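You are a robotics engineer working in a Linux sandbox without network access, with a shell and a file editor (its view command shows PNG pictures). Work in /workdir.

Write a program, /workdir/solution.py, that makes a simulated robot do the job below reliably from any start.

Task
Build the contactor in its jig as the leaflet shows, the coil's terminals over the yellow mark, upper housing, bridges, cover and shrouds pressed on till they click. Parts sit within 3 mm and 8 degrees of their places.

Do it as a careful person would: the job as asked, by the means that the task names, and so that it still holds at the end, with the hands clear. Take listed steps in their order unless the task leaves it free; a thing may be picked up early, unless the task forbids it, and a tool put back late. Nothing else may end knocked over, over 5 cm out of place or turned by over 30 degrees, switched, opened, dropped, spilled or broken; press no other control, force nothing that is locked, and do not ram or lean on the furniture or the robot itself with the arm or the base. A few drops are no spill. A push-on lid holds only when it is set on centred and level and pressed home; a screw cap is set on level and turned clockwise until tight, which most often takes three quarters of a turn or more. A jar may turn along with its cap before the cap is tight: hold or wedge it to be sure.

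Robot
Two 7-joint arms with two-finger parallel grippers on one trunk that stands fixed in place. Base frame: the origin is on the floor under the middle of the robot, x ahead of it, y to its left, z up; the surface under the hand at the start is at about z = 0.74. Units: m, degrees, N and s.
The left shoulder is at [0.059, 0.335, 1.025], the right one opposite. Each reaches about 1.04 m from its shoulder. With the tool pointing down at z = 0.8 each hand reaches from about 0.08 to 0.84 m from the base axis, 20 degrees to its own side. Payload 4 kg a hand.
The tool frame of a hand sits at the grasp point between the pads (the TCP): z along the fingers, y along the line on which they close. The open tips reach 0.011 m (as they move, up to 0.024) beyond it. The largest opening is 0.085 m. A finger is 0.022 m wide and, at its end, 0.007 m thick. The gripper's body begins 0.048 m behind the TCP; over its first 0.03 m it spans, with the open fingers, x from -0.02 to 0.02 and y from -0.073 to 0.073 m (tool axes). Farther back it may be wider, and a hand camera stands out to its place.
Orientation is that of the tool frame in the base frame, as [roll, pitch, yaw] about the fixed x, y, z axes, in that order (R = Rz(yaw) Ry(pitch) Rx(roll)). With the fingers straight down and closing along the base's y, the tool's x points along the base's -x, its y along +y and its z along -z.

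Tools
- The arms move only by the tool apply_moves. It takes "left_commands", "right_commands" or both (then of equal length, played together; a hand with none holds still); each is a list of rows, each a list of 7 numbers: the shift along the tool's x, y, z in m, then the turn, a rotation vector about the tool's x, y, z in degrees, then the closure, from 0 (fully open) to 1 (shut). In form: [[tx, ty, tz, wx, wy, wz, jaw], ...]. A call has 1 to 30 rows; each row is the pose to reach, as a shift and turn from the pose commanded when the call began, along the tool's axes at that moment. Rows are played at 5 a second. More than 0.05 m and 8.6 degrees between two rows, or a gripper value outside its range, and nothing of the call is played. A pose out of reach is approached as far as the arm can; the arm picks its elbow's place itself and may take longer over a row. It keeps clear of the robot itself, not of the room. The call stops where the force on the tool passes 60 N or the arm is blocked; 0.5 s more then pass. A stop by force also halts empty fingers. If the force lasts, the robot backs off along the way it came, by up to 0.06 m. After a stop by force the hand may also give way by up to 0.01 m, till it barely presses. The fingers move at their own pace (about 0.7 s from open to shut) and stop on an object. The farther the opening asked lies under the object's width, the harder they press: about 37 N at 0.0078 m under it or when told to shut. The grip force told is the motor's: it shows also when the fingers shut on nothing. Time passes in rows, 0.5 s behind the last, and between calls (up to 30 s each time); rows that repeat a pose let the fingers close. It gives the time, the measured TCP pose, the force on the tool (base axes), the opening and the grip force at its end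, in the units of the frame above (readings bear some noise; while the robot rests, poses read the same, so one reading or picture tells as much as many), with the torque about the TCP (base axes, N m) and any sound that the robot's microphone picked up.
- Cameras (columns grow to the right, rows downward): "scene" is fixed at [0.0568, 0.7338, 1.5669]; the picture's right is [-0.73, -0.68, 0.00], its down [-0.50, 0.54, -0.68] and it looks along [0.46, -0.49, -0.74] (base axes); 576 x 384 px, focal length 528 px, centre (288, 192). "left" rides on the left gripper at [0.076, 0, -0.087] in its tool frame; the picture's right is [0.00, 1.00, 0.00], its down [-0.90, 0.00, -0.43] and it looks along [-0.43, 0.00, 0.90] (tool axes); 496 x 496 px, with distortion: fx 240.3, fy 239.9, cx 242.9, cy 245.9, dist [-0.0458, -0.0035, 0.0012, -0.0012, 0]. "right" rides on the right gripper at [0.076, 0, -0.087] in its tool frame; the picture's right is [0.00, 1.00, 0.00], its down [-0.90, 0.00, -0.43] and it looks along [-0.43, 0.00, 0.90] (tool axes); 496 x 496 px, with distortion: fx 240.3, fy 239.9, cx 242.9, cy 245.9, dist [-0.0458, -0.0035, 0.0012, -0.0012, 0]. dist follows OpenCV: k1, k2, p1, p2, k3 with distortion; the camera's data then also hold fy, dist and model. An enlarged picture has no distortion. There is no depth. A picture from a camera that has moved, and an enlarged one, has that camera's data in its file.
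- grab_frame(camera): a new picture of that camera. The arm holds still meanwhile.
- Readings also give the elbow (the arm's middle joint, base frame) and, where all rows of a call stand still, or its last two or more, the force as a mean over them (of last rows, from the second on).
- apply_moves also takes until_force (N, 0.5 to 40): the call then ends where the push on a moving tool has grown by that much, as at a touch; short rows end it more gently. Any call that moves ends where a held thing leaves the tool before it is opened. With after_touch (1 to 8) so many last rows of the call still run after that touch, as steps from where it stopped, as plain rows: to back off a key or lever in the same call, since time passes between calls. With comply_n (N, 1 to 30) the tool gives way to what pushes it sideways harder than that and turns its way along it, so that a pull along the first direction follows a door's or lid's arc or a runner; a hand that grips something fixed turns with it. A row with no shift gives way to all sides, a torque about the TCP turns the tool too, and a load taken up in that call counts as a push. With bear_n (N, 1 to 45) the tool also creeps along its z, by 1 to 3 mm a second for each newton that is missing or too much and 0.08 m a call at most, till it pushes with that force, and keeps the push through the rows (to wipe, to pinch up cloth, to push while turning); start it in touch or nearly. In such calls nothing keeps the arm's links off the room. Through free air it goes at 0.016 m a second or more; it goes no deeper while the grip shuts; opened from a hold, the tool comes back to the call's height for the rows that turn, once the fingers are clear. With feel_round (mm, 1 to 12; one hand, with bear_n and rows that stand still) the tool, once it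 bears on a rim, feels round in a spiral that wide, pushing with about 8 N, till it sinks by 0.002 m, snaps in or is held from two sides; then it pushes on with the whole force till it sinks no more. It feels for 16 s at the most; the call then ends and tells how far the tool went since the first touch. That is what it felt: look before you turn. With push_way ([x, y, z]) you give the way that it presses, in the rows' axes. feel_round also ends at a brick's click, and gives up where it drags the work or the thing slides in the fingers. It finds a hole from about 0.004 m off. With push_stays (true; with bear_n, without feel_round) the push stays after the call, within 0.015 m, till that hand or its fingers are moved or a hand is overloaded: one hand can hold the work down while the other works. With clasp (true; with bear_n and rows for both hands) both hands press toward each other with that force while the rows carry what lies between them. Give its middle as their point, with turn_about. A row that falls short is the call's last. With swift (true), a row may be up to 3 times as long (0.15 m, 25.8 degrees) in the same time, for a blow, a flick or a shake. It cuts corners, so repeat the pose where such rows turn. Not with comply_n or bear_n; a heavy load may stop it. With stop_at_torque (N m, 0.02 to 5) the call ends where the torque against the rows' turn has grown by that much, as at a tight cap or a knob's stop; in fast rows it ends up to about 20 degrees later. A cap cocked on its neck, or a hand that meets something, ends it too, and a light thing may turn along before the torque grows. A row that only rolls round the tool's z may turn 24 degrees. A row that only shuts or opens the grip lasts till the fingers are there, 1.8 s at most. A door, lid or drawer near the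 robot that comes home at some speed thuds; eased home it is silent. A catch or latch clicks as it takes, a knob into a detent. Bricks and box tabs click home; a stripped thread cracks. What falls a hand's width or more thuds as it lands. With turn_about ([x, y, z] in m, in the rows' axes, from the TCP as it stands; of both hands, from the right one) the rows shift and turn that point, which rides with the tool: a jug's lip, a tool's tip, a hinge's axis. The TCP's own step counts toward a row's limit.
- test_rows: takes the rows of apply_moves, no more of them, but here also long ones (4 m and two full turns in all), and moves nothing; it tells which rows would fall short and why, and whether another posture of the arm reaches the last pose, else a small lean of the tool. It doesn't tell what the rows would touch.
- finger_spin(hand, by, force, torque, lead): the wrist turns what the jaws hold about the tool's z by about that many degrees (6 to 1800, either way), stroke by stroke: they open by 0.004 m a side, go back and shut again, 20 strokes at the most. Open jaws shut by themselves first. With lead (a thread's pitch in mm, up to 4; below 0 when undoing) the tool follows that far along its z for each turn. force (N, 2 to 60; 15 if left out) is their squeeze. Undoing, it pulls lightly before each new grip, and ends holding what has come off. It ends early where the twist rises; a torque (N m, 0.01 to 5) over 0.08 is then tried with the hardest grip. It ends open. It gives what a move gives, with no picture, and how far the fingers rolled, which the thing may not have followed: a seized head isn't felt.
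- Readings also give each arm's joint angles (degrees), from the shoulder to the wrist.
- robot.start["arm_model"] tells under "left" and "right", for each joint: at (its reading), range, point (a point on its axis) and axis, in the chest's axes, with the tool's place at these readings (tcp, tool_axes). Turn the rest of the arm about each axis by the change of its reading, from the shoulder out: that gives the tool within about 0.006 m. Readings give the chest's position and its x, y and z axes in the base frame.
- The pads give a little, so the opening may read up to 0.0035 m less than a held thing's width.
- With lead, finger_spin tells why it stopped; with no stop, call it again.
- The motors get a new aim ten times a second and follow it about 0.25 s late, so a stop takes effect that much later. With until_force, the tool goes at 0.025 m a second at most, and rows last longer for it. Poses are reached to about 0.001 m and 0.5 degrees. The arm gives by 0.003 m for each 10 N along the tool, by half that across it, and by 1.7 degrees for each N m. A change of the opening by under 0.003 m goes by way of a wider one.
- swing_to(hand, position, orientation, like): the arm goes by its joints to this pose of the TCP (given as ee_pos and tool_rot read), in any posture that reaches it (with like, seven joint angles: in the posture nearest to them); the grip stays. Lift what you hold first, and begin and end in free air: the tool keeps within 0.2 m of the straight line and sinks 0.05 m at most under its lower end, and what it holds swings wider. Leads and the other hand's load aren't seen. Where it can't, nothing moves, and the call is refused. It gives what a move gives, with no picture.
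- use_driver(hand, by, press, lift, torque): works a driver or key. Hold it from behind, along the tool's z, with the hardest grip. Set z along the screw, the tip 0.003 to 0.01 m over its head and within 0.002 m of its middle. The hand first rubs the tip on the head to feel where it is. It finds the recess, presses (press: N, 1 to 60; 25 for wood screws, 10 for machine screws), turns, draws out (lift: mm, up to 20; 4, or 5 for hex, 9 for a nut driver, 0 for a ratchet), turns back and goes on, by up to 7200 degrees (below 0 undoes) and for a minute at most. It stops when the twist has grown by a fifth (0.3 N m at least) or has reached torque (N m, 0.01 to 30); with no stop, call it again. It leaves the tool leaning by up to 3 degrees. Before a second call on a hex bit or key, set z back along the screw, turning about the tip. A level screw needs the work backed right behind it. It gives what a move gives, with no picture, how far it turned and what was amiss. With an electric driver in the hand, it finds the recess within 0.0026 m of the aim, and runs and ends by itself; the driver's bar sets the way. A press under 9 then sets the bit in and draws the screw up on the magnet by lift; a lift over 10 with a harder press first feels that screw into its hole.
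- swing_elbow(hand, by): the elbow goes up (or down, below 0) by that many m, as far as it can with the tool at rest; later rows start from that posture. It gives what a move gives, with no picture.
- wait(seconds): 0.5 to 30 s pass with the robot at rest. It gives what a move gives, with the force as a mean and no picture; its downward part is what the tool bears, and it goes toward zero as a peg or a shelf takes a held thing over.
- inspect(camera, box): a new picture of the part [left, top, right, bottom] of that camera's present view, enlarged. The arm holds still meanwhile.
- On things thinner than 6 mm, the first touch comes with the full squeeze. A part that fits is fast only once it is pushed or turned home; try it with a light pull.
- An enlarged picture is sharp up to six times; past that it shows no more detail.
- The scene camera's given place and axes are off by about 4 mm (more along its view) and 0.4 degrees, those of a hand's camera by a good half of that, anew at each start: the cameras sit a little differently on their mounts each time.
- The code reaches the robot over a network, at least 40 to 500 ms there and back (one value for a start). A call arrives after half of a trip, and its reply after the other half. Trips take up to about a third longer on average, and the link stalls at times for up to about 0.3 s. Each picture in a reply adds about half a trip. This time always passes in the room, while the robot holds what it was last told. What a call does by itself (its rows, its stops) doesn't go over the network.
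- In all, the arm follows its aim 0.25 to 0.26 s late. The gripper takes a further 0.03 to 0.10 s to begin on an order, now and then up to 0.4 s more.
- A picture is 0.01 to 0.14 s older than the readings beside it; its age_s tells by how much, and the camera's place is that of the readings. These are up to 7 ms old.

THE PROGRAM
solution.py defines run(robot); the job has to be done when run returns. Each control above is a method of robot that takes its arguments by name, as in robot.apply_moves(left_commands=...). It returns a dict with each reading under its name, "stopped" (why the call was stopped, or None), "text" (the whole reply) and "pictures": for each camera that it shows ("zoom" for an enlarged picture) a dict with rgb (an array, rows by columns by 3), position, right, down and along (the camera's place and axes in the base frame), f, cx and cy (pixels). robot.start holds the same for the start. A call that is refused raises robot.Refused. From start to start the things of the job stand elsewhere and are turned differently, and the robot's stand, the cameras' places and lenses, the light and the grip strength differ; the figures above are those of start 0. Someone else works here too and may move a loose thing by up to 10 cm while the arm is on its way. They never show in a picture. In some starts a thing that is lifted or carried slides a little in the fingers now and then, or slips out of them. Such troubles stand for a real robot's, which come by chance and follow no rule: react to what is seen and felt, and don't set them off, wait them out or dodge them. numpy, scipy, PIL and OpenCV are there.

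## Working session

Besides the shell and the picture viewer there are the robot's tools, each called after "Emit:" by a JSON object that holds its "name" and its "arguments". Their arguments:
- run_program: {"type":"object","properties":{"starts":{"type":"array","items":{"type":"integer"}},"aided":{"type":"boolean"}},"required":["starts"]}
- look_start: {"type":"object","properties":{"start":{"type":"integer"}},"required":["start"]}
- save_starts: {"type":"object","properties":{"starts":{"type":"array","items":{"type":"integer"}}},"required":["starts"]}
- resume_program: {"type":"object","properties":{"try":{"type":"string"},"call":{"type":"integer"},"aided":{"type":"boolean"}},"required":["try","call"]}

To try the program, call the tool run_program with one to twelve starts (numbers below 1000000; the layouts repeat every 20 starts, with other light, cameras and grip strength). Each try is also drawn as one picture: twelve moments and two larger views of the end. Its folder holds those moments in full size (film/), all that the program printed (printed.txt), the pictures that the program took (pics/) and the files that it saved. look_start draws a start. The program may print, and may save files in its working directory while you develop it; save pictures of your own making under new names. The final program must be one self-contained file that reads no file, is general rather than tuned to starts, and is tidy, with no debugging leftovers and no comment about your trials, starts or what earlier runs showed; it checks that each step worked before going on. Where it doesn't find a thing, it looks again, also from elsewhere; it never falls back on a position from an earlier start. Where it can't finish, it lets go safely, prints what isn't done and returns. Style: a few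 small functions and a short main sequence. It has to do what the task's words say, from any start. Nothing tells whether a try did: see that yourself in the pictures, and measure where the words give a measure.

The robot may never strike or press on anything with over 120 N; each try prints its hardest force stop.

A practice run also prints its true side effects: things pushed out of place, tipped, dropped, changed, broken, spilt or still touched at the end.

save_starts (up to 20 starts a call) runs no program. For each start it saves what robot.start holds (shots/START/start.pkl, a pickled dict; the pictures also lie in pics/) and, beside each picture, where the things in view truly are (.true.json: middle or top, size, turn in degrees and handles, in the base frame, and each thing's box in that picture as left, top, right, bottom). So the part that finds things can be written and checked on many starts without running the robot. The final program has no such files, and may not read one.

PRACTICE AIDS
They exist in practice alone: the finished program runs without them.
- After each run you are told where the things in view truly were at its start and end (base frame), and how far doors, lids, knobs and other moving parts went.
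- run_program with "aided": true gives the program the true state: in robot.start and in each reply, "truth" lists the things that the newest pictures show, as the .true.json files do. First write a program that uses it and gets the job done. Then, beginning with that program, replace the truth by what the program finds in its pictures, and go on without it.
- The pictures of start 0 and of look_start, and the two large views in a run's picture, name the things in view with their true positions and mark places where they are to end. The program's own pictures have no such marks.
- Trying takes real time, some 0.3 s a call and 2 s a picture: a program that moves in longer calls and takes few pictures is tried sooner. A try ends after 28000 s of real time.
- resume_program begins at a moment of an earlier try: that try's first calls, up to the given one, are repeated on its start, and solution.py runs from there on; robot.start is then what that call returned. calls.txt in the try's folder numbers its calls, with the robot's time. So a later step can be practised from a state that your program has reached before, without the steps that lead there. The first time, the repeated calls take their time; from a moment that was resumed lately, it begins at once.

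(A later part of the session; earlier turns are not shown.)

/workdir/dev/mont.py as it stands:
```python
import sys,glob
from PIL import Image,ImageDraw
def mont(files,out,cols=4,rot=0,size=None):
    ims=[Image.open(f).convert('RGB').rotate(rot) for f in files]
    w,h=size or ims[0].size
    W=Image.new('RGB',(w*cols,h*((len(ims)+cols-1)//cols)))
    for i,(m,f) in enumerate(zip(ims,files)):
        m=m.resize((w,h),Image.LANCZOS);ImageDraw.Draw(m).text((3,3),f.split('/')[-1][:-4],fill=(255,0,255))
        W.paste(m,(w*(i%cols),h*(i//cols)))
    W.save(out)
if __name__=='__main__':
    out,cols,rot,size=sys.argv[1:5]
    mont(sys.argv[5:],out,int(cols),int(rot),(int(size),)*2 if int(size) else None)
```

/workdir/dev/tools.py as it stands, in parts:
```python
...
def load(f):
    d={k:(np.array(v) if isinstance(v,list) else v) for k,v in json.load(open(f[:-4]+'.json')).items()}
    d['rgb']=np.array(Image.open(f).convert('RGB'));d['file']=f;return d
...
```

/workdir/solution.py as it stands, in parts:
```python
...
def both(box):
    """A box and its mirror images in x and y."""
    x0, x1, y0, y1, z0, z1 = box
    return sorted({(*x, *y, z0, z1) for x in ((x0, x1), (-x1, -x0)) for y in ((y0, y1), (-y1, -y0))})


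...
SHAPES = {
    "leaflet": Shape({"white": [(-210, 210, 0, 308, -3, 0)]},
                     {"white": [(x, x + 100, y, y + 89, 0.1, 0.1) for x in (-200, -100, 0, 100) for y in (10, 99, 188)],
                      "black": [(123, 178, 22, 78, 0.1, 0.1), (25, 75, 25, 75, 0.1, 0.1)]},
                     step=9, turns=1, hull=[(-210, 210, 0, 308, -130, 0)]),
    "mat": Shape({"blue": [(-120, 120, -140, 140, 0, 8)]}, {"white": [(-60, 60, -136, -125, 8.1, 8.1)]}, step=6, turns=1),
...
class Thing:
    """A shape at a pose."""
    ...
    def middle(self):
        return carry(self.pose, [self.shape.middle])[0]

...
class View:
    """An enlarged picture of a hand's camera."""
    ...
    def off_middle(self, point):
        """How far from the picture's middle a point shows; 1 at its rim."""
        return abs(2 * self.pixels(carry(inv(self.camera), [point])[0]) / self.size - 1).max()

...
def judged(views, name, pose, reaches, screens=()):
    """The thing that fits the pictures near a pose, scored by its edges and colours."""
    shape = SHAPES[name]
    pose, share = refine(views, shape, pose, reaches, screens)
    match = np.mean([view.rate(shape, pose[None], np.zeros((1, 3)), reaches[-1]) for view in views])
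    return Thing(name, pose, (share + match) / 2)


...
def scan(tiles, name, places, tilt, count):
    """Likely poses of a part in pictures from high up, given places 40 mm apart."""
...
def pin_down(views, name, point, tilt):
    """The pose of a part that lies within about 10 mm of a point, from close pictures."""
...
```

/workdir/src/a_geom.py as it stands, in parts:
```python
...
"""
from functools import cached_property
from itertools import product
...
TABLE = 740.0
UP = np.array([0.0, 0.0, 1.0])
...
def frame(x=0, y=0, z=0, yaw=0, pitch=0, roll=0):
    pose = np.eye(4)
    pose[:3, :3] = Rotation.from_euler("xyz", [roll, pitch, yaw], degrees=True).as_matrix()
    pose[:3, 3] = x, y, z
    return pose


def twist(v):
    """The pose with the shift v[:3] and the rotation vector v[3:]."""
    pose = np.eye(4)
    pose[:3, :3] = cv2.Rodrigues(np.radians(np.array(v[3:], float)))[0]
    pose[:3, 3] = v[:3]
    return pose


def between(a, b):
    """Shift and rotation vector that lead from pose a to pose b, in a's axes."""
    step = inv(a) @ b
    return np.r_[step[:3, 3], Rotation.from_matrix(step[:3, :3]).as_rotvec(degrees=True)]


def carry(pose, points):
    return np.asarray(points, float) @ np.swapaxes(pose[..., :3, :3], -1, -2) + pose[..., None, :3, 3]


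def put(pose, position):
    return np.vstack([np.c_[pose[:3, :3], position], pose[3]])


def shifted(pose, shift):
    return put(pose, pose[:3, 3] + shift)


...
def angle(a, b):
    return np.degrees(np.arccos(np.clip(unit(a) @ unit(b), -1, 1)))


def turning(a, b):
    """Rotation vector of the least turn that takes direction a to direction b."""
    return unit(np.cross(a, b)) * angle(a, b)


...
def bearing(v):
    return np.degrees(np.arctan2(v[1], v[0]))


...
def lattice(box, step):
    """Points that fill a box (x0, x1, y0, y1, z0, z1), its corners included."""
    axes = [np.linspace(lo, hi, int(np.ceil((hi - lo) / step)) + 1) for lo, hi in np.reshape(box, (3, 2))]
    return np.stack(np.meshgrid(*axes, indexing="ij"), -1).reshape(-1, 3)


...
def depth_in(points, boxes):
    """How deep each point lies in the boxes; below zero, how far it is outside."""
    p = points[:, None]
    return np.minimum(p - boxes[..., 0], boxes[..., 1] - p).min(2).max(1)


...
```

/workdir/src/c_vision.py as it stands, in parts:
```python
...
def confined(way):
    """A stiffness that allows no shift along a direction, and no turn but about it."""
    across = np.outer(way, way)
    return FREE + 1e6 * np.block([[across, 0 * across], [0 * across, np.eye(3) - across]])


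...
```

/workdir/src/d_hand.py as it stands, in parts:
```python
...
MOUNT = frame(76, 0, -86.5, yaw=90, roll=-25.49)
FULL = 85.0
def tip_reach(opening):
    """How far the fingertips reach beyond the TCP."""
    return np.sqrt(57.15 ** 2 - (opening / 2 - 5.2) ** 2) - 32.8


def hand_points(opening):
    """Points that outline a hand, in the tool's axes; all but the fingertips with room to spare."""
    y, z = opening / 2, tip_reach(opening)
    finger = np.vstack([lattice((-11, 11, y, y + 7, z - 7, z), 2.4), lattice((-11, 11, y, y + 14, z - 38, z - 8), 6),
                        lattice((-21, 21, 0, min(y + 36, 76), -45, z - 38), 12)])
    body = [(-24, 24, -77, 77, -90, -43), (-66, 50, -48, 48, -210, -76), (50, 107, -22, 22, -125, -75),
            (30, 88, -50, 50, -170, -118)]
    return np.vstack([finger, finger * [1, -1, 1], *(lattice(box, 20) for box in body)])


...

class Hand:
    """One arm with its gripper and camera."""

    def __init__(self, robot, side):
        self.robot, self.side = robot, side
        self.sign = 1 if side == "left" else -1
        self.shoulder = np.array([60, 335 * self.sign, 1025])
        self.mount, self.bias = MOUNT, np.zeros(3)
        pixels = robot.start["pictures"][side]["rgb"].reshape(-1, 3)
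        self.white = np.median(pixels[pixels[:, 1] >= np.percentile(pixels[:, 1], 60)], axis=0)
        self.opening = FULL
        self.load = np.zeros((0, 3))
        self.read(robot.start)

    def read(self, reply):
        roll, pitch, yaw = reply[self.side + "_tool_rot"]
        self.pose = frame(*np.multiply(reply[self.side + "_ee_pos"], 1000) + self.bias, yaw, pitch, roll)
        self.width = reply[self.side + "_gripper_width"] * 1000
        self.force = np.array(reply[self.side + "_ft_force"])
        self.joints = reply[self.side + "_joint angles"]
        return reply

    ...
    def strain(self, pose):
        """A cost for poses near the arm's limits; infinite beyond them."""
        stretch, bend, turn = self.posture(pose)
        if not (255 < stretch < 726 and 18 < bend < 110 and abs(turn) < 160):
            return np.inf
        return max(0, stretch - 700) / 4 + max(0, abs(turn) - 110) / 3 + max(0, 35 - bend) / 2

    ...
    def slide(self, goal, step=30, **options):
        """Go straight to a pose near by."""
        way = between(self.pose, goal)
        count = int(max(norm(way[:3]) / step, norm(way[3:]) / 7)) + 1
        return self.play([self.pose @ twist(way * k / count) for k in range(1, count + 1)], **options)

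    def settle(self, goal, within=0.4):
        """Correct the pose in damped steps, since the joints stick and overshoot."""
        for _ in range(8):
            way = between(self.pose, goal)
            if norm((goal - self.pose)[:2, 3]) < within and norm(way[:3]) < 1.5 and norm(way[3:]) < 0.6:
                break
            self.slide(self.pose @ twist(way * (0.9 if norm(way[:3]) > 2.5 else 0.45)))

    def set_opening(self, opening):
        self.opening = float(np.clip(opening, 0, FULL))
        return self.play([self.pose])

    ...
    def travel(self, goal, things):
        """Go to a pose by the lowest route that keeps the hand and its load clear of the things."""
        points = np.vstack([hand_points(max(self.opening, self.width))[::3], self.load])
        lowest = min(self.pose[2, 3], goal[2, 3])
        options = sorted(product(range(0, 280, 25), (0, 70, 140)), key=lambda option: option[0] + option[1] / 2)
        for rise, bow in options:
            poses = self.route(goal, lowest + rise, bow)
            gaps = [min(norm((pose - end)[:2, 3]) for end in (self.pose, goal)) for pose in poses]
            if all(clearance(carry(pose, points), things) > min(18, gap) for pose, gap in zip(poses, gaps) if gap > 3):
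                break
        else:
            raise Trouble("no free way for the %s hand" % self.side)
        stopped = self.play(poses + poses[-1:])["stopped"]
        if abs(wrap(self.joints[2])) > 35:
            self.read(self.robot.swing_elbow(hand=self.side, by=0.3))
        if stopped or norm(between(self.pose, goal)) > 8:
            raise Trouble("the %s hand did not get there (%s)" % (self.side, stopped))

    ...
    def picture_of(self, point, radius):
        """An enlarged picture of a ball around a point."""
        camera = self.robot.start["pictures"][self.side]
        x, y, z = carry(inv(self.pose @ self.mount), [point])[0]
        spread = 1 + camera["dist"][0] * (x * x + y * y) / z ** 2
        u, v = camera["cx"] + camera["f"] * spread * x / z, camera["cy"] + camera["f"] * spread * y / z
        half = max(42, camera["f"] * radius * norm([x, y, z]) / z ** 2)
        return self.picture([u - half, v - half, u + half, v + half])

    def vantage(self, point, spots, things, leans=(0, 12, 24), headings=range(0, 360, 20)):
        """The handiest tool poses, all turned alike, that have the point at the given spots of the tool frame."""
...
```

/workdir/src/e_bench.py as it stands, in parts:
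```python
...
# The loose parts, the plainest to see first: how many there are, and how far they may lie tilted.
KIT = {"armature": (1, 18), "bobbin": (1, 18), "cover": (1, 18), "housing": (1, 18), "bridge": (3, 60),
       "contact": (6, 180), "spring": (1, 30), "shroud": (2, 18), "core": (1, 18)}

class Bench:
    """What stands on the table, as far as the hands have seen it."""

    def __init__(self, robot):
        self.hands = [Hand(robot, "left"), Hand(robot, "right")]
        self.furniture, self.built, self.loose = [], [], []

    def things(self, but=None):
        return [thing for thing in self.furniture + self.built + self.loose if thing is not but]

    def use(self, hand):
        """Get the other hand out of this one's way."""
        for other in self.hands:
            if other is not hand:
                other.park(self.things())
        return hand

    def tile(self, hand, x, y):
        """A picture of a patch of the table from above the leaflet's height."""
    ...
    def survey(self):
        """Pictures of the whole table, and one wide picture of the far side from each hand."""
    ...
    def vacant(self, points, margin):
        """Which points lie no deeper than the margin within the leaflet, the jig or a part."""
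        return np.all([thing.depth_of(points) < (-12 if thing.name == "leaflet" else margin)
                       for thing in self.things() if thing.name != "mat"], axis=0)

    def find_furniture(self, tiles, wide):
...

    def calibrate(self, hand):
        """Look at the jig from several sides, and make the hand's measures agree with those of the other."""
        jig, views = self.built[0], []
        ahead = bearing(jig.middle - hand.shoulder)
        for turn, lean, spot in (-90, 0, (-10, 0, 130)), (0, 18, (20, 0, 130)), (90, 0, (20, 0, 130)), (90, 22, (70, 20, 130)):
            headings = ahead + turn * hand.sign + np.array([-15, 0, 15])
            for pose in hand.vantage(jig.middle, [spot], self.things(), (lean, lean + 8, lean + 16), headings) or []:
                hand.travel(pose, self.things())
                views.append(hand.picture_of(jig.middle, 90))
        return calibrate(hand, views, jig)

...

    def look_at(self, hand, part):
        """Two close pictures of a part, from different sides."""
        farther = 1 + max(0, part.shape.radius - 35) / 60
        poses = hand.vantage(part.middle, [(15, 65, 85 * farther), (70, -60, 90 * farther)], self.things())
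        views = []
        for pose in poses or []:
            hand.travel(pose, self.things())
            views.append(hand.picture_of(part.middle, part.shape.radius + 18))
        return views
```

```bash
cd /workdir && python - <<'E'
s=open('src/d_hand.py').read()
a=s.index('def hand_points');b=s.index('class Hand')
s=s[:a]+'''def finger_boxes(opening):
    """The fingertips, and with room to spare the rest of the fingers, in the tool's axes."""
    y, z = opening / 2, tip_reach(opening)
    return np.reshape(both((-11, 11, y, y + 7, z - 7, z)) + both((-11, 11, y, y + 14, z - 38, z - 8))
                      + both((-21, 21, 0, min(y + 36, 76), -45, z - 38)), (-1, 3, 2))


def hand_points(opening):
    """Points that outline a hand, in the tool's axes."""
    body = [(-24, 24, -77, 77, -90, -43), (-66, 50, -48, 48, -210, -76), (50, 107, -22, 22, -125, -75),
            (30, 88, -50, 50, -170, -118)]
    steps = [(2.4, 3.5, 7)] * 2 + [(5.5, 7, 6)] * 2 + [14] * 2 + [24] * 4
    return np.vstack([lattice(box, step) for box, step in zip([*finger_boxes(opening), *body], steps)])


def clearance(points, things, enough=20):
    """The least distance of each set of points from the table and the things, as far as it is under enough."""
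    flat = points.reshape(-1, 3)
    room = np.minimum(flat[:, 2] - TABLE, enough)
    for thing in things:
        corners = carry(thing.pose, thing.shape.corners)
        near = np.flatnonzero(flat[:, 2] < corners[:, 2].max() + enough)
        near = near[((flat[near] > corners.min(0) - enough) & (flat[near] < corners.max(0) + enough)).all(1)]
        room[near] = np.minimum(room[near], -depth_in(carry(inv(thing.pose), flat[near]), thing.shape.hull))
    return room.reshape(points.shape[:-1]).min(-1)


'''+s[b:]
s=s.replace("        self.mount, self.bias = MOUNT, np.zeros(3)\n","        self.mount, self.lens = MOUNT, robot.start[\"pictures\"][side]\n").replace(" + self.bias, yaw",", yaw")
s=s.replace('''robot.start["pictures"][side]["rgb"]''','''self.lens["rgb"]''').replace('''        camera = self.robot.start["pictures"][self.side]
''','').replace('camera["','self.lens["')
s=s.replace('''        points = np.vstack([hand_points(max(self.opening, self.width))[::3], self.load])''','''        points = np.vstack([hand_points(max(self.opening, self.width)), self.load])''')
s=s.replace('''            gaps = [min(norm((pose - end)[:2, 3]) for end in (self.pose, goal)) for pose in poses]
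            if all(clearance(carry(pose, points), things) > min(18, gap) for pose, gap in zip(poses, gaps) if gap > 3):''','''            gaps = np.array([min(norm((pose - end)[:2, 3]) for end in (self.pose, goal)) for pose in poses])
            if (clearance(carry(np.array(poses), points), things) > np.minimum(18, gaps))[gaps > 3].all():''')
open('src/d_hand.py','w').write(s)
s=open('src/a_geom.py').read()
s=s.replace('''    axes = [np.linspace(lo, hi, int(np.ceil((hi - lo) / step)) + 1) for lo, hi in np.reshape(box, (3, 2))]
''','''    box = np.reshape(box, (3, 2))
    axes = [np.linspace(*span, int(count) + 1) for span, count in zip(box, np.ceil(np.ptp(box, axis=1) / step))]
''').replace("from functools import cached_property","from functools import cache, cached_property")
s=s.replace('''    p = points[:, None]
    return np.minimum(p - boxes[..., 0], boxes[..., 1] - p).min(2).max(1)''','''    x, y, z = (np.ptp(spans, axis=1)[:, None] / 2 - abs(along - spans.mean(1)[:, None])
               for spans, along in zip(boxes.swapaxes(0, 1), np.transpose(points)))
    return np.minimum(np.minimum(x, y), z).max(0)''')
open('src/a_geom.py','w').write(s)
s=open('src/e_bench.py').read()
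a=s.index('    def calibrate');b=s.index('    def look_at')
s=s[:a]+'''    def calibrate(self, hand, tiles):
        """Look at the jig from several sides and heights, to learn how the hand's camera sits on its mount."""
        jig = self.built[0]
        views = [tile for tile in tiles if tile.hand is hand and tile.off_middle([jig.middle]) < 0.9]
        ahead = bearing(jig.middle - hand.shoulder)
        for turn, lean, spot in CALIBRATION:
            headings = ahead + turn * hand.sign + np.array([-15, 0, 15])
            for pose in hand.vantage(jig.middle, [spot], self.things(), (lean, lean + 8, lean + 16), headings) or []:
                hand.travel(pose, self.things())
                views.append(hand.picture_of(jig.middle, 90))
        self.built[0] = calibrate(hand, views, jig)

    def find_parts(self, tiles, wanted, places):
        """Add so many of each wanted part as show in the tiles near the places."""
        screens = [(leaflet.shape.hull, leaflet.pose) for leaflet in self.furniture[:1]]
        for name, count in wanted.items():
            found = scan(tiles, name, places[self.vacant(places, 10)], KIT[name][1], 14 + 4 * count, screens)
            for part in sorted(found, key=lambda part: 0.25 * self.on_label(part) - part.score):
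                if count and part.score > 0.4 and self.vacant([part.middle], -3)[0]:
                    self.loose.append(part)
                    count -= 1

    def on_label(self, part):
        """Whether the part lies on a mat's label, whose letters can pass for edges."""
        spots = [carry(inv(mat.pose), [part.middle])[0] for mat in self.furniture[1:]]
        return any(abs(x) < 62 and abs(y + 130) < 10 for x, y, _ in spots)

'''+s[b:]
s=s.replace('''

class Bench:''','''
# Views of the jig: the hand's turn and lean, and where the jig is in the tool's axes.
CALIBRATION = [(-90, 0, (-10, 0, 110)), (-30, 0, (40, 0, 290)), (0, 18, (20, 0, 120)), (90, 0, (20, 0, 110)),
               (90, 22, (70, 20, 130))]


class Bench:''',1)
open('src/e_bench.py','w').write(s)
E
cat > src/f_plan.py <<'E'
# ------------------------------------------------------------------ grasps

# For each part, the axes along which the fingers may close, each with the box that they then pinch.
GRIPS = {
    "core": [(1, (-6.7, 6.7, -6.7, 6.7, 0, 29.5)), (0, (-25.8, 25.8, -6.7, 6.7, 0, 29.5))],
    "bobbin": [(1, (-13.2, 13.2, -23.1, 21, 17, 29.8)), (0, (-17.9, 17.9, -16.9, 16.9, 0, 29.8))],
    "spring": [(1, (-5, 5, -12.4, 12.4, 0, 12)), (2, (-12.4, 12.4, -12.4, 12.4, 0, 12))],
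    "armature": [(1, (-4.5, 4.5, -21.8, 21.8, 31.6, 45.3)), (0, (-4.5, 4.5, -4.8, 4.8, 31.6, 45.3)),
                 (0, (-25.6, 25.6, -6.5, 6.5, 0.3, 26.6))],
    "housing": [(1, (-44, 44, -28, 28, 0, 37.2))],
    "contact": [(1, (-6.8, 6.8, -5.9, 5.9, 0, 14.4)), (0, (-6.8, 6.8, -5.9, 5.9, 0, 14.4))],
    "bridge": [(1, (-6, 6, -6, 6, 0, 13.2)), (0, (-6, 6, -6, 6, 0, 13.2))],
    "cover": [(1, (-26.3, 26.3, -27.8, 27.8, 0, 21.8)), (0, (-26.3, 26.3, -27.8, 27.8, 0, 21.8))],
    "shroud": [(1, (-8, 8, -27.9, 27.9, 13, 22.7)), (0, (-8, 8, -27.9, 27.9, 18.4, 22.7))],
}
GAP, RELEASE = 11, 5


class Grasp:
    """A way to turn the tool against a part, and the places on its faces where the fingers may then pinch it."""

    def __init__(self, name, axis, box, sign, pitch):
        box, across = np.reshape(box, (3, 2)), sign * np.eye(3)[axis]
        along = twist([0, 0, 0, *across * pitch])[:3, :3] @ (-UP if axis < 2 else np.eye(3)[0])
        self.name, self.width = name, np.ptp(box[axis])
        self.centre = frame(*box.mean(1))
        self.centre[:3, :3] = np.c_[np.cross(across, along), across, along]
        self.face = carry(inv(self.centre), lattice(box, np.where(across, 1e4, 1)))

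    @cached_property
    def holds(self):
        """Tool poses in the part's axes that pinch nothing else of it, and a cost for each."""
        x, _, z = self.face.T
        tips = lattice((-12, 12, 0, 0, z.min() + 4, min(z.max() + 2, z.min() + 25)), (3, 1, 1.2))
        area = ((abs(x - tips[:, :1]) < 10.5) & (z < tips[:, 2:] - 1)).sum(1) / 2.3
        poses = np.array([self.centre @ frame(*tip - UP * tip_reach(self.width)) for tip in tips])
        inside = depth_in(carry(poses, hand_points(self.width + 3)).reshape(-1, 3), SHAPES[self.name].hull)
        good = (area > 25) & (inside.reshape(len(poses), -1).max(1) < -0.6)
        return poses[good], 600 / area[good] + 0.5 * abs(tips[good, 0])

    def crowding(self, pose, gap, things):
        """A cost for each hold, by the room that the open and the shut hand have with the part at a pose."""
        points = np.vstack([hand_points(self.width + gap), lattice(finger_boxes(self.width)[0], 4),
                            lattice(finger_boxes(self.width)[1], 4)])
        room = clearance(carry(pose @ self.holds[0], points), things, 4)
        return np.where(room > 0.6, 9 / np.maximum(room, 0.6) - 2.25, np.inf)


@cache
def grasps(name):
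    return [Grasp(name, axis, box, sign, pitch) for axis, box in GRIPS[name]
            for sign in (1, -1) for pitch in np.arange(0, 360, 7.5)]


class Move:
    """A hand takes a part, seen as lying at the start, by a hold and sets it at a goal."""

    def __init__(self, hand, grasp, hold, start, goal, cost):
        self.hand, self.grasp, self.hold, self.start, self.goal, self.cost = hand, grasp, hold, start, goal, cost


def alike(name, pose):
    """The poses in which a part looks the same."""
    return [pose @ frame(yaw=yaw) for yaw in np.arange(0, 360, 360 / SHAPES[name].turns)]


def effort(hand, pose, grasp, lean):
    """A cost for the arm's posture with a part at a pose; infinite where the tool leans by more than so much."""
    at = pose @ grasp.centre @ frame(z=-20)
    if angle(at[:3, 2], -UP) > lean or abs(at[2, 1]) > 0.55:
        return np.inf
    return max(hand.strain(at), hand.strain(shifted(at, 55 * UP))) + angle(at[:3, 2], -UP) / 5 + 20 * abs(at[2, 1])


def plan(hands, part, goals, lean, things):
    """The cheapest move of a part to one of the goals, given as (cost, pose); or None."""
    options = []
    for hand, start, grasp in product(hands, alike(part.name, part.pose)[:6], grasps(part.name)):
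        first = effort(hand, start, grasp, 56)
        if first < np.inf and len(grasp.holds[0]):
            options += [(first + extra + effort(hand, goal, grasp, lean), hand, start, grasp, goal) for extra, goal in goals]
    best, at_start = None, {}
    for cost, hand, start, grasp, goal in sorted(options, key=lambda option: option[0])[:400]:
        if cost + grasp.holds[1].min() >= (best.cost if best else np.inf):
            continue
        key = start.tobytes(), grasp
        if key not in at_start:
            at_start[key] = grasp.holds[1] + grasp.crowding(start, GAP, things)
        if cost + at_start[key].min() < (best.cost if best else np.inf):
            costs = cost + at_start[key] + grasp.crowding(goal, RELEASE, things)
            if costs.min() < (best.cost if best else np.inf):
                best = Move(hand, grasp, grasp.holds[0][costs.argmin()], start, goal, costs.min())
    return best


E
cat > src/g_job.py <<'E'
# ------------------------------------------------------------------ handling

def screens_of(things):
    return [(thing.shape.boxes, thing.pose) for thing in things]


def fingers(hand):
    return [(finger_boxes(hand.width), hand.pose)]


def between_pads(held, grasp):
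    """A part's pose in the tool's axes, once the pads have turned it square and pushed it to their middle."""
    pinched = held @ grasp.centre
    square = twist([0, 0, 0, *turning(pinched[:3, 1], np.eye(3)[1])]) @ pinched
    return put(square, pinched[:3, 3] * [1, 0, 1]) @ inv(grasp.centre)


def pick(bench, part, move):
    """Take a part and lift it; gives its pose in the tool's axes."""
    hand, at = move.hand, move.start @ move.hold
    top = carry(inv(move.hold), part.shape.corners)[:, 2].min()
    hand.opening = min(FULL, move.grasp.width + GAP)
    hand.travel(at @ frame(z=top - tip_reach(hand.opening) - 14), bench.things())
    seen = judged([hand.picture_of(part.middle, part.shape.radius + 8)], part.name, move.start, screens=fingers(hand))
    note("last look", seen, between(move.start, seen.pose))
    stopped = hand.slide(at, until_force=8)["stopped"]
    hand.settle(at, 0.6)
    held = between_pads(inv(hand.pose) @ move.start, move.grasp)
    hand.set_opening(0)
    note("picked", stopped, hand.width, move.grasp.width, hand.force, between(at, hand.pose))
    bench.loose.remove(part)
    hand.load = carry(held, lattice(part.shape.bounds, 8))
    hand.slide(shifted(hand.pose, 35 * UP))
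    return held


def in_hand(hand, name, held):
    """Where the part sits in the fingers now."""
    shape = SHAPES[name]
    view = hand.picture_of(carry(hand.pose @ held, [shape.middle])[0], shape.radius + 10)
    free = judged([view], name, hand.pose @ held, screens=fingers(hand))
    seen = judged([view], name, hand.pose @ held, screens=fingers(hand), stiffness=confined(held[1, :3]))
    mid = lambda p: carry(p, [shape.middle])[0]
    note("in hand", hand.width, round(free.score, 2), mid(inv(hand.pose) @ free.pose) - mid(held), round(seen.score, 2),
         mid(inv(hand.pose) @ seen.pose) - mid(held), between(hand.pose @ held, seen.pose)[3:])
    return held


def insert(bench, name, move, held, entry, push):
    hand, seat = move.hand, move.goal

    def above(height):
        return shifted(seat, height * UP) @ inv(held)

    hand.travel(above(entry + 14), bench.things())
    held = in_hand(hand, name, held)
    hand.settle(above(entry + 2), 0.3)
    note("hover", between(seat, hand.pose @ held))
    for force in (5, push) if push else (5,):
        reply = hand.slide(above(-3 - force / 3), until_force=force)
        note("down", force, reply["text"][:300].split("clock")[0], between(seat, hand.pose @ held), hand.force, reply.get("sound"))
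    hand.set_opening(move.grasp.width + RELEASE)
    hand.load = np.zeros((0, 3))
    hand.slide(hand.pose @ frame(z=-45))
    part = Thing(name, seat)
    views = bench.look_at(hand, part)
    seen = judged(views, name, seat, screens=screens_of(bench.built))
    note("placed", seen, between(seat, seen.pose))
    bench.built.append(part)


# The leaflet's steps: the part, its seat in the jig, how far it slides in, and the push that makes it click.
STEPS = [("core", frame(z=4), 46, 0), ("bobbin", frame(z=13.1), 21, 0), ("spring", frame(z=42.9), 3, 0),
         ("armature", frame(z=36.9), 18, 0), ("housing", frame(z=45.6), 44, 30),
         *(("contact", frame(35 * side, y, 76.2, 90 + 90 * side), 6, 0) for y in (-17, 17, 0) for side in (1, -1)),
         *(("bridge", frame(0, y, 82.2), 7, 20) for y in (-17, 17, 0)),
         ("cover", frame(z=82.8), 14, 30), *(("shroud", frame(35.3 * side, 0, 76.2), 12, 20) for side in (1, -1))]


def fit(bench, name, place, entry, push):
    seat = bench.built[0].pose @ place
    part = min((part for part in bench.loose if part.name == name), key=lambda part: part.tilt > 40)
    hand = bench.use(min(bench.hands, key=lambda hand: norm(part.middle - hand.shoulder)))
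    part.pose = pin_down(bench.look_at(hand, part), name, part.middle, KIT[name][1]).pose
    move = plan([hand], part, [(0, goal) for goal in alike(name, seat)], 25, bench.things(but=part))
    note("plan", part, move and (move.hand.side, move.cost, move.grasp.width, carry(move.hold, [UP * tip_reach(move.grasp.width)]), move.hold[:3, 2]))
    insert(bench, name, move, pick(bench, part, move), entry, push)


def prepare(bench):
    tiles, wide = bench.survey()
    bench.find_furniture(tiles, wide)
    for hand in bench.hands[::-1]:
        bench.calibrate(bench.use(hand), tiles)
    bench.find_parts(tiles, {name: count for name, (count, _) in KIT.items()},
                     lattice((260, 900, -620, 620, TABLE + 10, TABLE + 10), 40))


E
cat > dev/main.py <<'E'
import json,time,pickle,os
np.set_printoptions(precision=1,suppress=True,linewidth=200)
LOG=[];TAG=[0];_vi=View.__init__
def _v(s,hand,pic):
    _vi(s,hand,pic);LOG.append(dict(tag=TAG[0],side=hand.side,tool=hand.pose.tolist(),mount=hand.mount.tolist(),width=hand.width,white=hand.white.tolist()))
View.__init__=_v
Thing.__repr__=lambda t:f"<{t.name} {t.score:.2f} ({t.middle[0]:.1f} {t.middle[1]:.1f} {t.middle[2]:.1f}) yaw {bearing(t.pose[:3,0]):.1f} tilt {t.tilt:.1f}>"
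def _f(x):
    if isinstance(x,(float,np.floating)): return f'{x:.2f}'
    if isinstance(x,(tuple,list)): return '('+' '.join(map(_f,x))+')'
    return str(x).replace('\n',' ')
def note(*a): print(f'#{len(LOG)}',*map(_f,a),flush=True)
def dump(B,k,clock):
    T=lambda L:[(t.name,t.pose,t.score) for t in L]
    pickle.dump(dict(k=k,hands=[{a:b for a,b in vars(h).items() if a!='robot'} for h in B.hands],f=T(B.furniture),b=T(B.built),l=T(B.loose)),open(f'state{k}.pkl','wb'))
    print(f'== step {k} at clock {clock}')
def run(robot):
    k0=0;clock=[0];_rd=Hand.read
    def rd(s,r): clock[0]=r.get('clock');return _rd(s,r)
    Hand.read=rd
    if robot.start['clock']>1:
        S=pickle.load(open(RESUME,'rb'));B=Bench.__new__(Bench);B.hands=[]
        for d in S['hands']:
            h=Hand.__new__(Hand);vars(h).update(d);h.robot=robot;B.hands.append(h)
        B.furniture,B.built,B.loose=([Thing(*t) for t in S[x]] for x in 'fbl');k0=S['k']
    else: B=Bench(robot)
    try:
        if robot.start['clock']<=1:
            TAG[0]='survey';prepare(B);note(B.built,[between(MOUNT,h.mount) for h in B.hands],[(p.name,p.score) for p in B.loose])
        for k in range(k0,min(LAST,len(STEPS))):
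            dump(B,k,clock[0]);TAG[0]=k;fit(B,*STEPS[k])
        dump(B,k+1,clock[0])
    finally:
        json.dump(dict(log=LOG),open('log.json','w'))
E
cat > mk.sh <<'E'
#!/bin/bash
# mk.sh LAST [RESUME]
cd /workdir; (cat src/[a-g]_*.py; echo "LAST=${1:-99};RESUME='/workdir/runs/$2'"; cat dev/main.py) > solution.py; python -c "import solution"
E
chmod +x mk.sh; ./mk.sh 5
```

```text
(no output)
```

Emit:
{"name": "run_program", "arguments": {"starts": [0], "aided": true}}

```text
start 0: the program ran to its end; ended at 317 s after 192 calls; force stops 0; side effects: none; picture: runs/010_start0/film.png
truly, at the start (base frame, m): magnet core middle [0.689, 0.266, 0.763], turned 168.0 degrees; blue bobbin middle [0.406, 0.173, 0.756], turned -59.0 degrees; return spring middle [0.572, 0.586, 0.746], turned -179.0 degrees; red armature middle [0.365, 0.346, 0.766], turned -141.0 degrees; fixed contact middle [0.497, 0.182, 0.747], turned 140.0 degrees; fixed contact middle [0.388, -0.222, 0.747], turned -161.0 degrees; fixed contact middle [0.516, -0.324, 0.747], turned 144.0 degrees; fixed contact middle [0.697, 0.051, 0.747], turned 41.0 degrees; fixed contact middle [0.652, -0.216, 0.755], turned -167.0 degrees; fixed contact middle [0.432, 0.005, 0.755], turned 98.0 degrees; upper housing middle [0.574, 0.275, 0.768], turned 141.0 degrees; contact bridge middle [0.569, -0.228, 0.755], turned -36.0 degrees; contact bridge middle [0.46, 0.108, 0.747], turned 12.0 degrees; contact bridge middle [0.536, -0.007, 0.751], turned 144.0 degrees; arc cover middle [0.622, 0.518, 0.757], turned 9.0 degrees; terminal shroud middle [0.628, -0.02, 0.755], turned -26.0 degrees
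truly, at the end (base frame, m): magnet core middle [0.59, 0.125, 0.77], turned 91.0 degrees; blue bobbin middle [0.589, 0.125, 0.781], turned -90.0 degrees; return spring middle [0.59, 0.124, 0.801], turned -161.0 degrees; red armature middle [0.591, 0.125, 0.815], turned -90.0 degrees; fixed contact middle [0.497, 0.182, 0.747], turned 140.0 degrees; fixed contact middle [0.388, -0.222, 0.747], turned -161.0 degrees; fixed contact middle [0.516, -0.324, 0.747], turned 144.0 degrees; fixed contact middle [0.697, 0.051, 0.747], turned 41.0 degrees; fixed contact middle [0.652, -0.216, 0.755], turned -167.0 degrees; fixed contact middle [0.432, 0.005, 0.755], turned 98.0 degrees; upper housing middle [0.59, 0.125, 0.817], turned 90.0 degrees; contact bridge middle [0.569, -0.228, 0.755], turned -36.0 degrees; contact bridge middle [0.46, 0.108, 0.747], turned 12.0 degrees; contact bridge middle [0.536, -0.007, 0.751], turned 144.0 degrees; arc cover middle [0.622, 0.518, 0.757], turned 9.0 degrees; terminal shroud middle [0.628, -0.02, 0.755], turned -26.0 degrees
 1.6  1.5 -0.3  0.1]
== step 1 at clock 176.8
#38 plan <bobbin 0.54 (406.4 173.4 756.0) yaw -58.4 tilt 0.0> (left 5.28 44.10 [[-1.2 -1.1 14.6]] [-0.1  0.  -1. ])
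#39 last look <bobbin 0.53 (406.6 173.0 756.4) yaw -58.5 tilt 0.3> [ 0.3 -0.   0.5  0.1  0.3 -0.1]
#39 picked None 45.00 44.10 [-1.   0.8  2. ] [-0.  -0.5 -0.1  0.  -0.   0.1]
#40 in hand 45.00 0.55 [ 1.7 -0.2 -1.3] 0.54 [ 1.9 -0.  -1.7] [0.  0.6 0. ]
#40 hover [ 0.2  0.1 23.4  0.1 -0.  -0.4]
#40 down 5  [-0.1  0.1  3.2  0.  -0.   0.2] [ 0.2 -0.1  0.6] None
#42 placed <bobbin 0.51 (589.3 124.9 781.1) yaw -89.3 tilt 0.3> [ 0.2  0.4  2.1  0.  -0.3  0.5]
== step 2 at clock 207.2
#44 plan <spring 0.61 (572.2 586.7 746.0) yaw 8.5 tilt 0.0> (left 10.22 24.80 [[0.  0.  4.7]] [ 0.  0. -1.])
#45 last look <spring 0.54 (571.9 586.7 745.3) yaw 100.0 tilt 1.3> [ 0.1  0.2 -0.7 -0.7 -1.1  1.5]
#45 picked None 24.80 24.80 [ 0.  -0.4  1. ] [-0.2  0.1 -0.1  0.1 -0.  -0. ]
#46 in hand 24.40 0.60 [-1.1  0.1 -0.5] 0.58 [-0.9  0.  -1.1] [-0.  -5.3  0. ]
#46 hover [ 0.3 -0.4  4.4 -0.   0.  -0.2]
#46 down 5  [ 0.1  0.6 -0.  -0.   0.  -0.2] [ 0.7 -0.5  0.9] None
#48 placed <spring 0.59 (589.8 124.9 799.6) yaw 120.9 tilt 1.8> [-0.   0.1  0.7 -1.7 -0.6  0.7]
== step 3 at clock 241.8
#50 plan <armature 0.51 (364.4 345.8 766.0) yaw 40.0 tilt 0.0> (left 9.53 43.60 [[-1.2  0.  29.2]] [-0.1  0.  -1. ])
#51 last look <armature 0.50 (364.7 345.1 766.0) yaw 40.7 tilt 0.5> [-0.1 -0.9  0.  -0.4 -0.2  0.7]
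#51 picked None 45.90 43.60 [-0.3  1.2 -0.8] [ 0.6 -0.7 -0.3 -0.2 -0.   0.1]
#52 in hand 45.90 0.52 [-1.1  0.2  1.1] 0.50 [-0.8  0.   0.5] [ 0.  -1.8  0. ]
#52 hover [ 0.4  0.3 19.8  0.1 -0.3 -0.1]
#52 down 5  [-0.4 -0.9  2.  -0.2  0.  -0.1] [0.  0.7 0.4] None
#54 placed <armature 0.50 (591.1 124.5 815.2) yaw 91.2 tilt 0.9> [-0.7 -1.5  2.  -0.9  0.2  1. ]
== step 4 at clock 272.9
#56 plan <housing 0.57 (573.8 275.0 768.6) yaw -38.8 tilt 0.0> (left 1.31 56.00 [[ 0.   0.  12.2]] [ 0.  0. -1.])
#57 last look <housing 0.54 (573.6 274.8 767.7) yaw -38.8 tilt 0.8> [-0.3 -0.2 -0.9  0.   0.8  0. ]
#57 picked None 56.20 56.00 [-0.3  0.2 -0.4] [ 0.5  0.3 -0.1  0.2  0.   0.1]
#58 in hand 56.20 0.51 [-0.   0.1  1. ] 0.52 [-0.  0.  1.] [ 0.   0.3 -0. ]
#58 hover [-0.3 -0.2 45.7 -0.1 -0.1 -0. ]
#58 down 5  [-0.2  0.2  0.8  0.1 -0.  -0. ] [-0.3  0.1 -1.7] None
#58 down 30  [-0.1  0.3  0.6  0.1 -0.  -0. ] [-6.5  3.2 21.6] None
#60 placed <housing 0.59 (590.3 125.4 815.9) yaw -89.6 tilt 0.2> [-0.4  0.4 -0.3  0.1  0.2  0.2]
== step 5 at clock 316.8
```

```bash
cd /workdir && head -12 runs/010_start0/printed.txt; ls runs/010_start0; tail -12 runs/010_start0/calls.txt | cut -c1-400; F=($(ls runs/010_start0/pics/*zoom.png)); python dev/mont.py pics/m.png 5 0 380 ${F[33]} ${F[39]} ${F[45]} ${F[51]} ${F[57]} ${F[34]} ${F[40]} ${F[46]} ${F[52]} ${F[58]} ${F[32]} ${F[38]} ${F[44]} ${F[50]} ${F[56]}
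```

```text
#30 (<base 0.62 (590.0 125.1 769.7) yaw -89.8 tilt 0.0>) ([-1.   1.9  1.4 -0.1  0.1  0. ] [-0.2  0.5  2.2 -0.2 -0.1  0.3]) ((armature 0.51) (bobbin 0.54) (cover 0.62) (housing 0.57) (bridge 0.75) (bridge 0.70) (bridge 0.62) (contact 0.70) (contact 0.66) (contact 0.65) (contact 0.65) (contact 0.64) (contact 0.62) (spring 0.61) (shroud 0.79) (shroud 0.75) (core 0.63))
== step 0 at clock 111.6
#32 plan <core 0.63 (688.7 265.9 762.7) yaw 169.7 tilt 0.0> (left 2.30 13.40 [[0.  0.  9.2]] [ 0.  0. -1.])
#33 last look <core 0.53 (689.3 266.0 763.4) yaw 168.7 tilt 1.4> [-0.2 -0.4  0.7 -0.5 -1.4 -1. ]
#33 picked None 13.80 13.40 [0.4 0.4 0.3] [ 0.7  0.2 -0.9 -0.   0.  -0. ]
#34 in hand 13.80 0.62 [ 0.4  0.6 -2.8] 0.53 [-0.7 -0.  -0.5] [ 0. -1.  0.]
#34 hover [ 0.1 -0.2 48.5 -0.1 -0.   0.2]
#34 down 5  [-0.8 -0.1  1.3 -0.1 -0.   0.2] [-0.1  0.2  0.5] None
#36 placed <core 0.51 (589.7 125.2 770.3) yaw 90.3 tilt 1.5> [ 0.2  0.7  1.6  1.5 -0.3  0.1]
== step 1 at clock 176.8
#38 plan <bobbin 0.54 (406.4 173.4 756.0) yaw -58.4 tilt 0.0> (left 5.28 44.10 [[-1.2 -1.1 14.6]] [-0.1  0.  -1. ])
#39 last look <bobbin 0.53 (406.6 173.0 756.4) yaw -58.5 tilt 0.3> [ 0.3 -0.   0.5  0.1  0.3 -0.1]
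calls.txt
film
film.png
log.json
pics
printed.txt
solution.py
state0.pkl
state1.pkl
state2.pkl
state3.pkl
state4.pkl
state5.pkl
181 303.8 s apply_moves
182 304.6 s apply_moves
183 305.4 s apply_moves
184 306.2 s apply_moves
185 309.0 s apply_moves
186 310.2 s apply_moves
187 312.0 s apply_moves
188 313.0 s apply_moves
189 314.7 s apply_moves
190 314.8 s inspect
191 316.8 s apply_moves
192 316.9 s inspect
```

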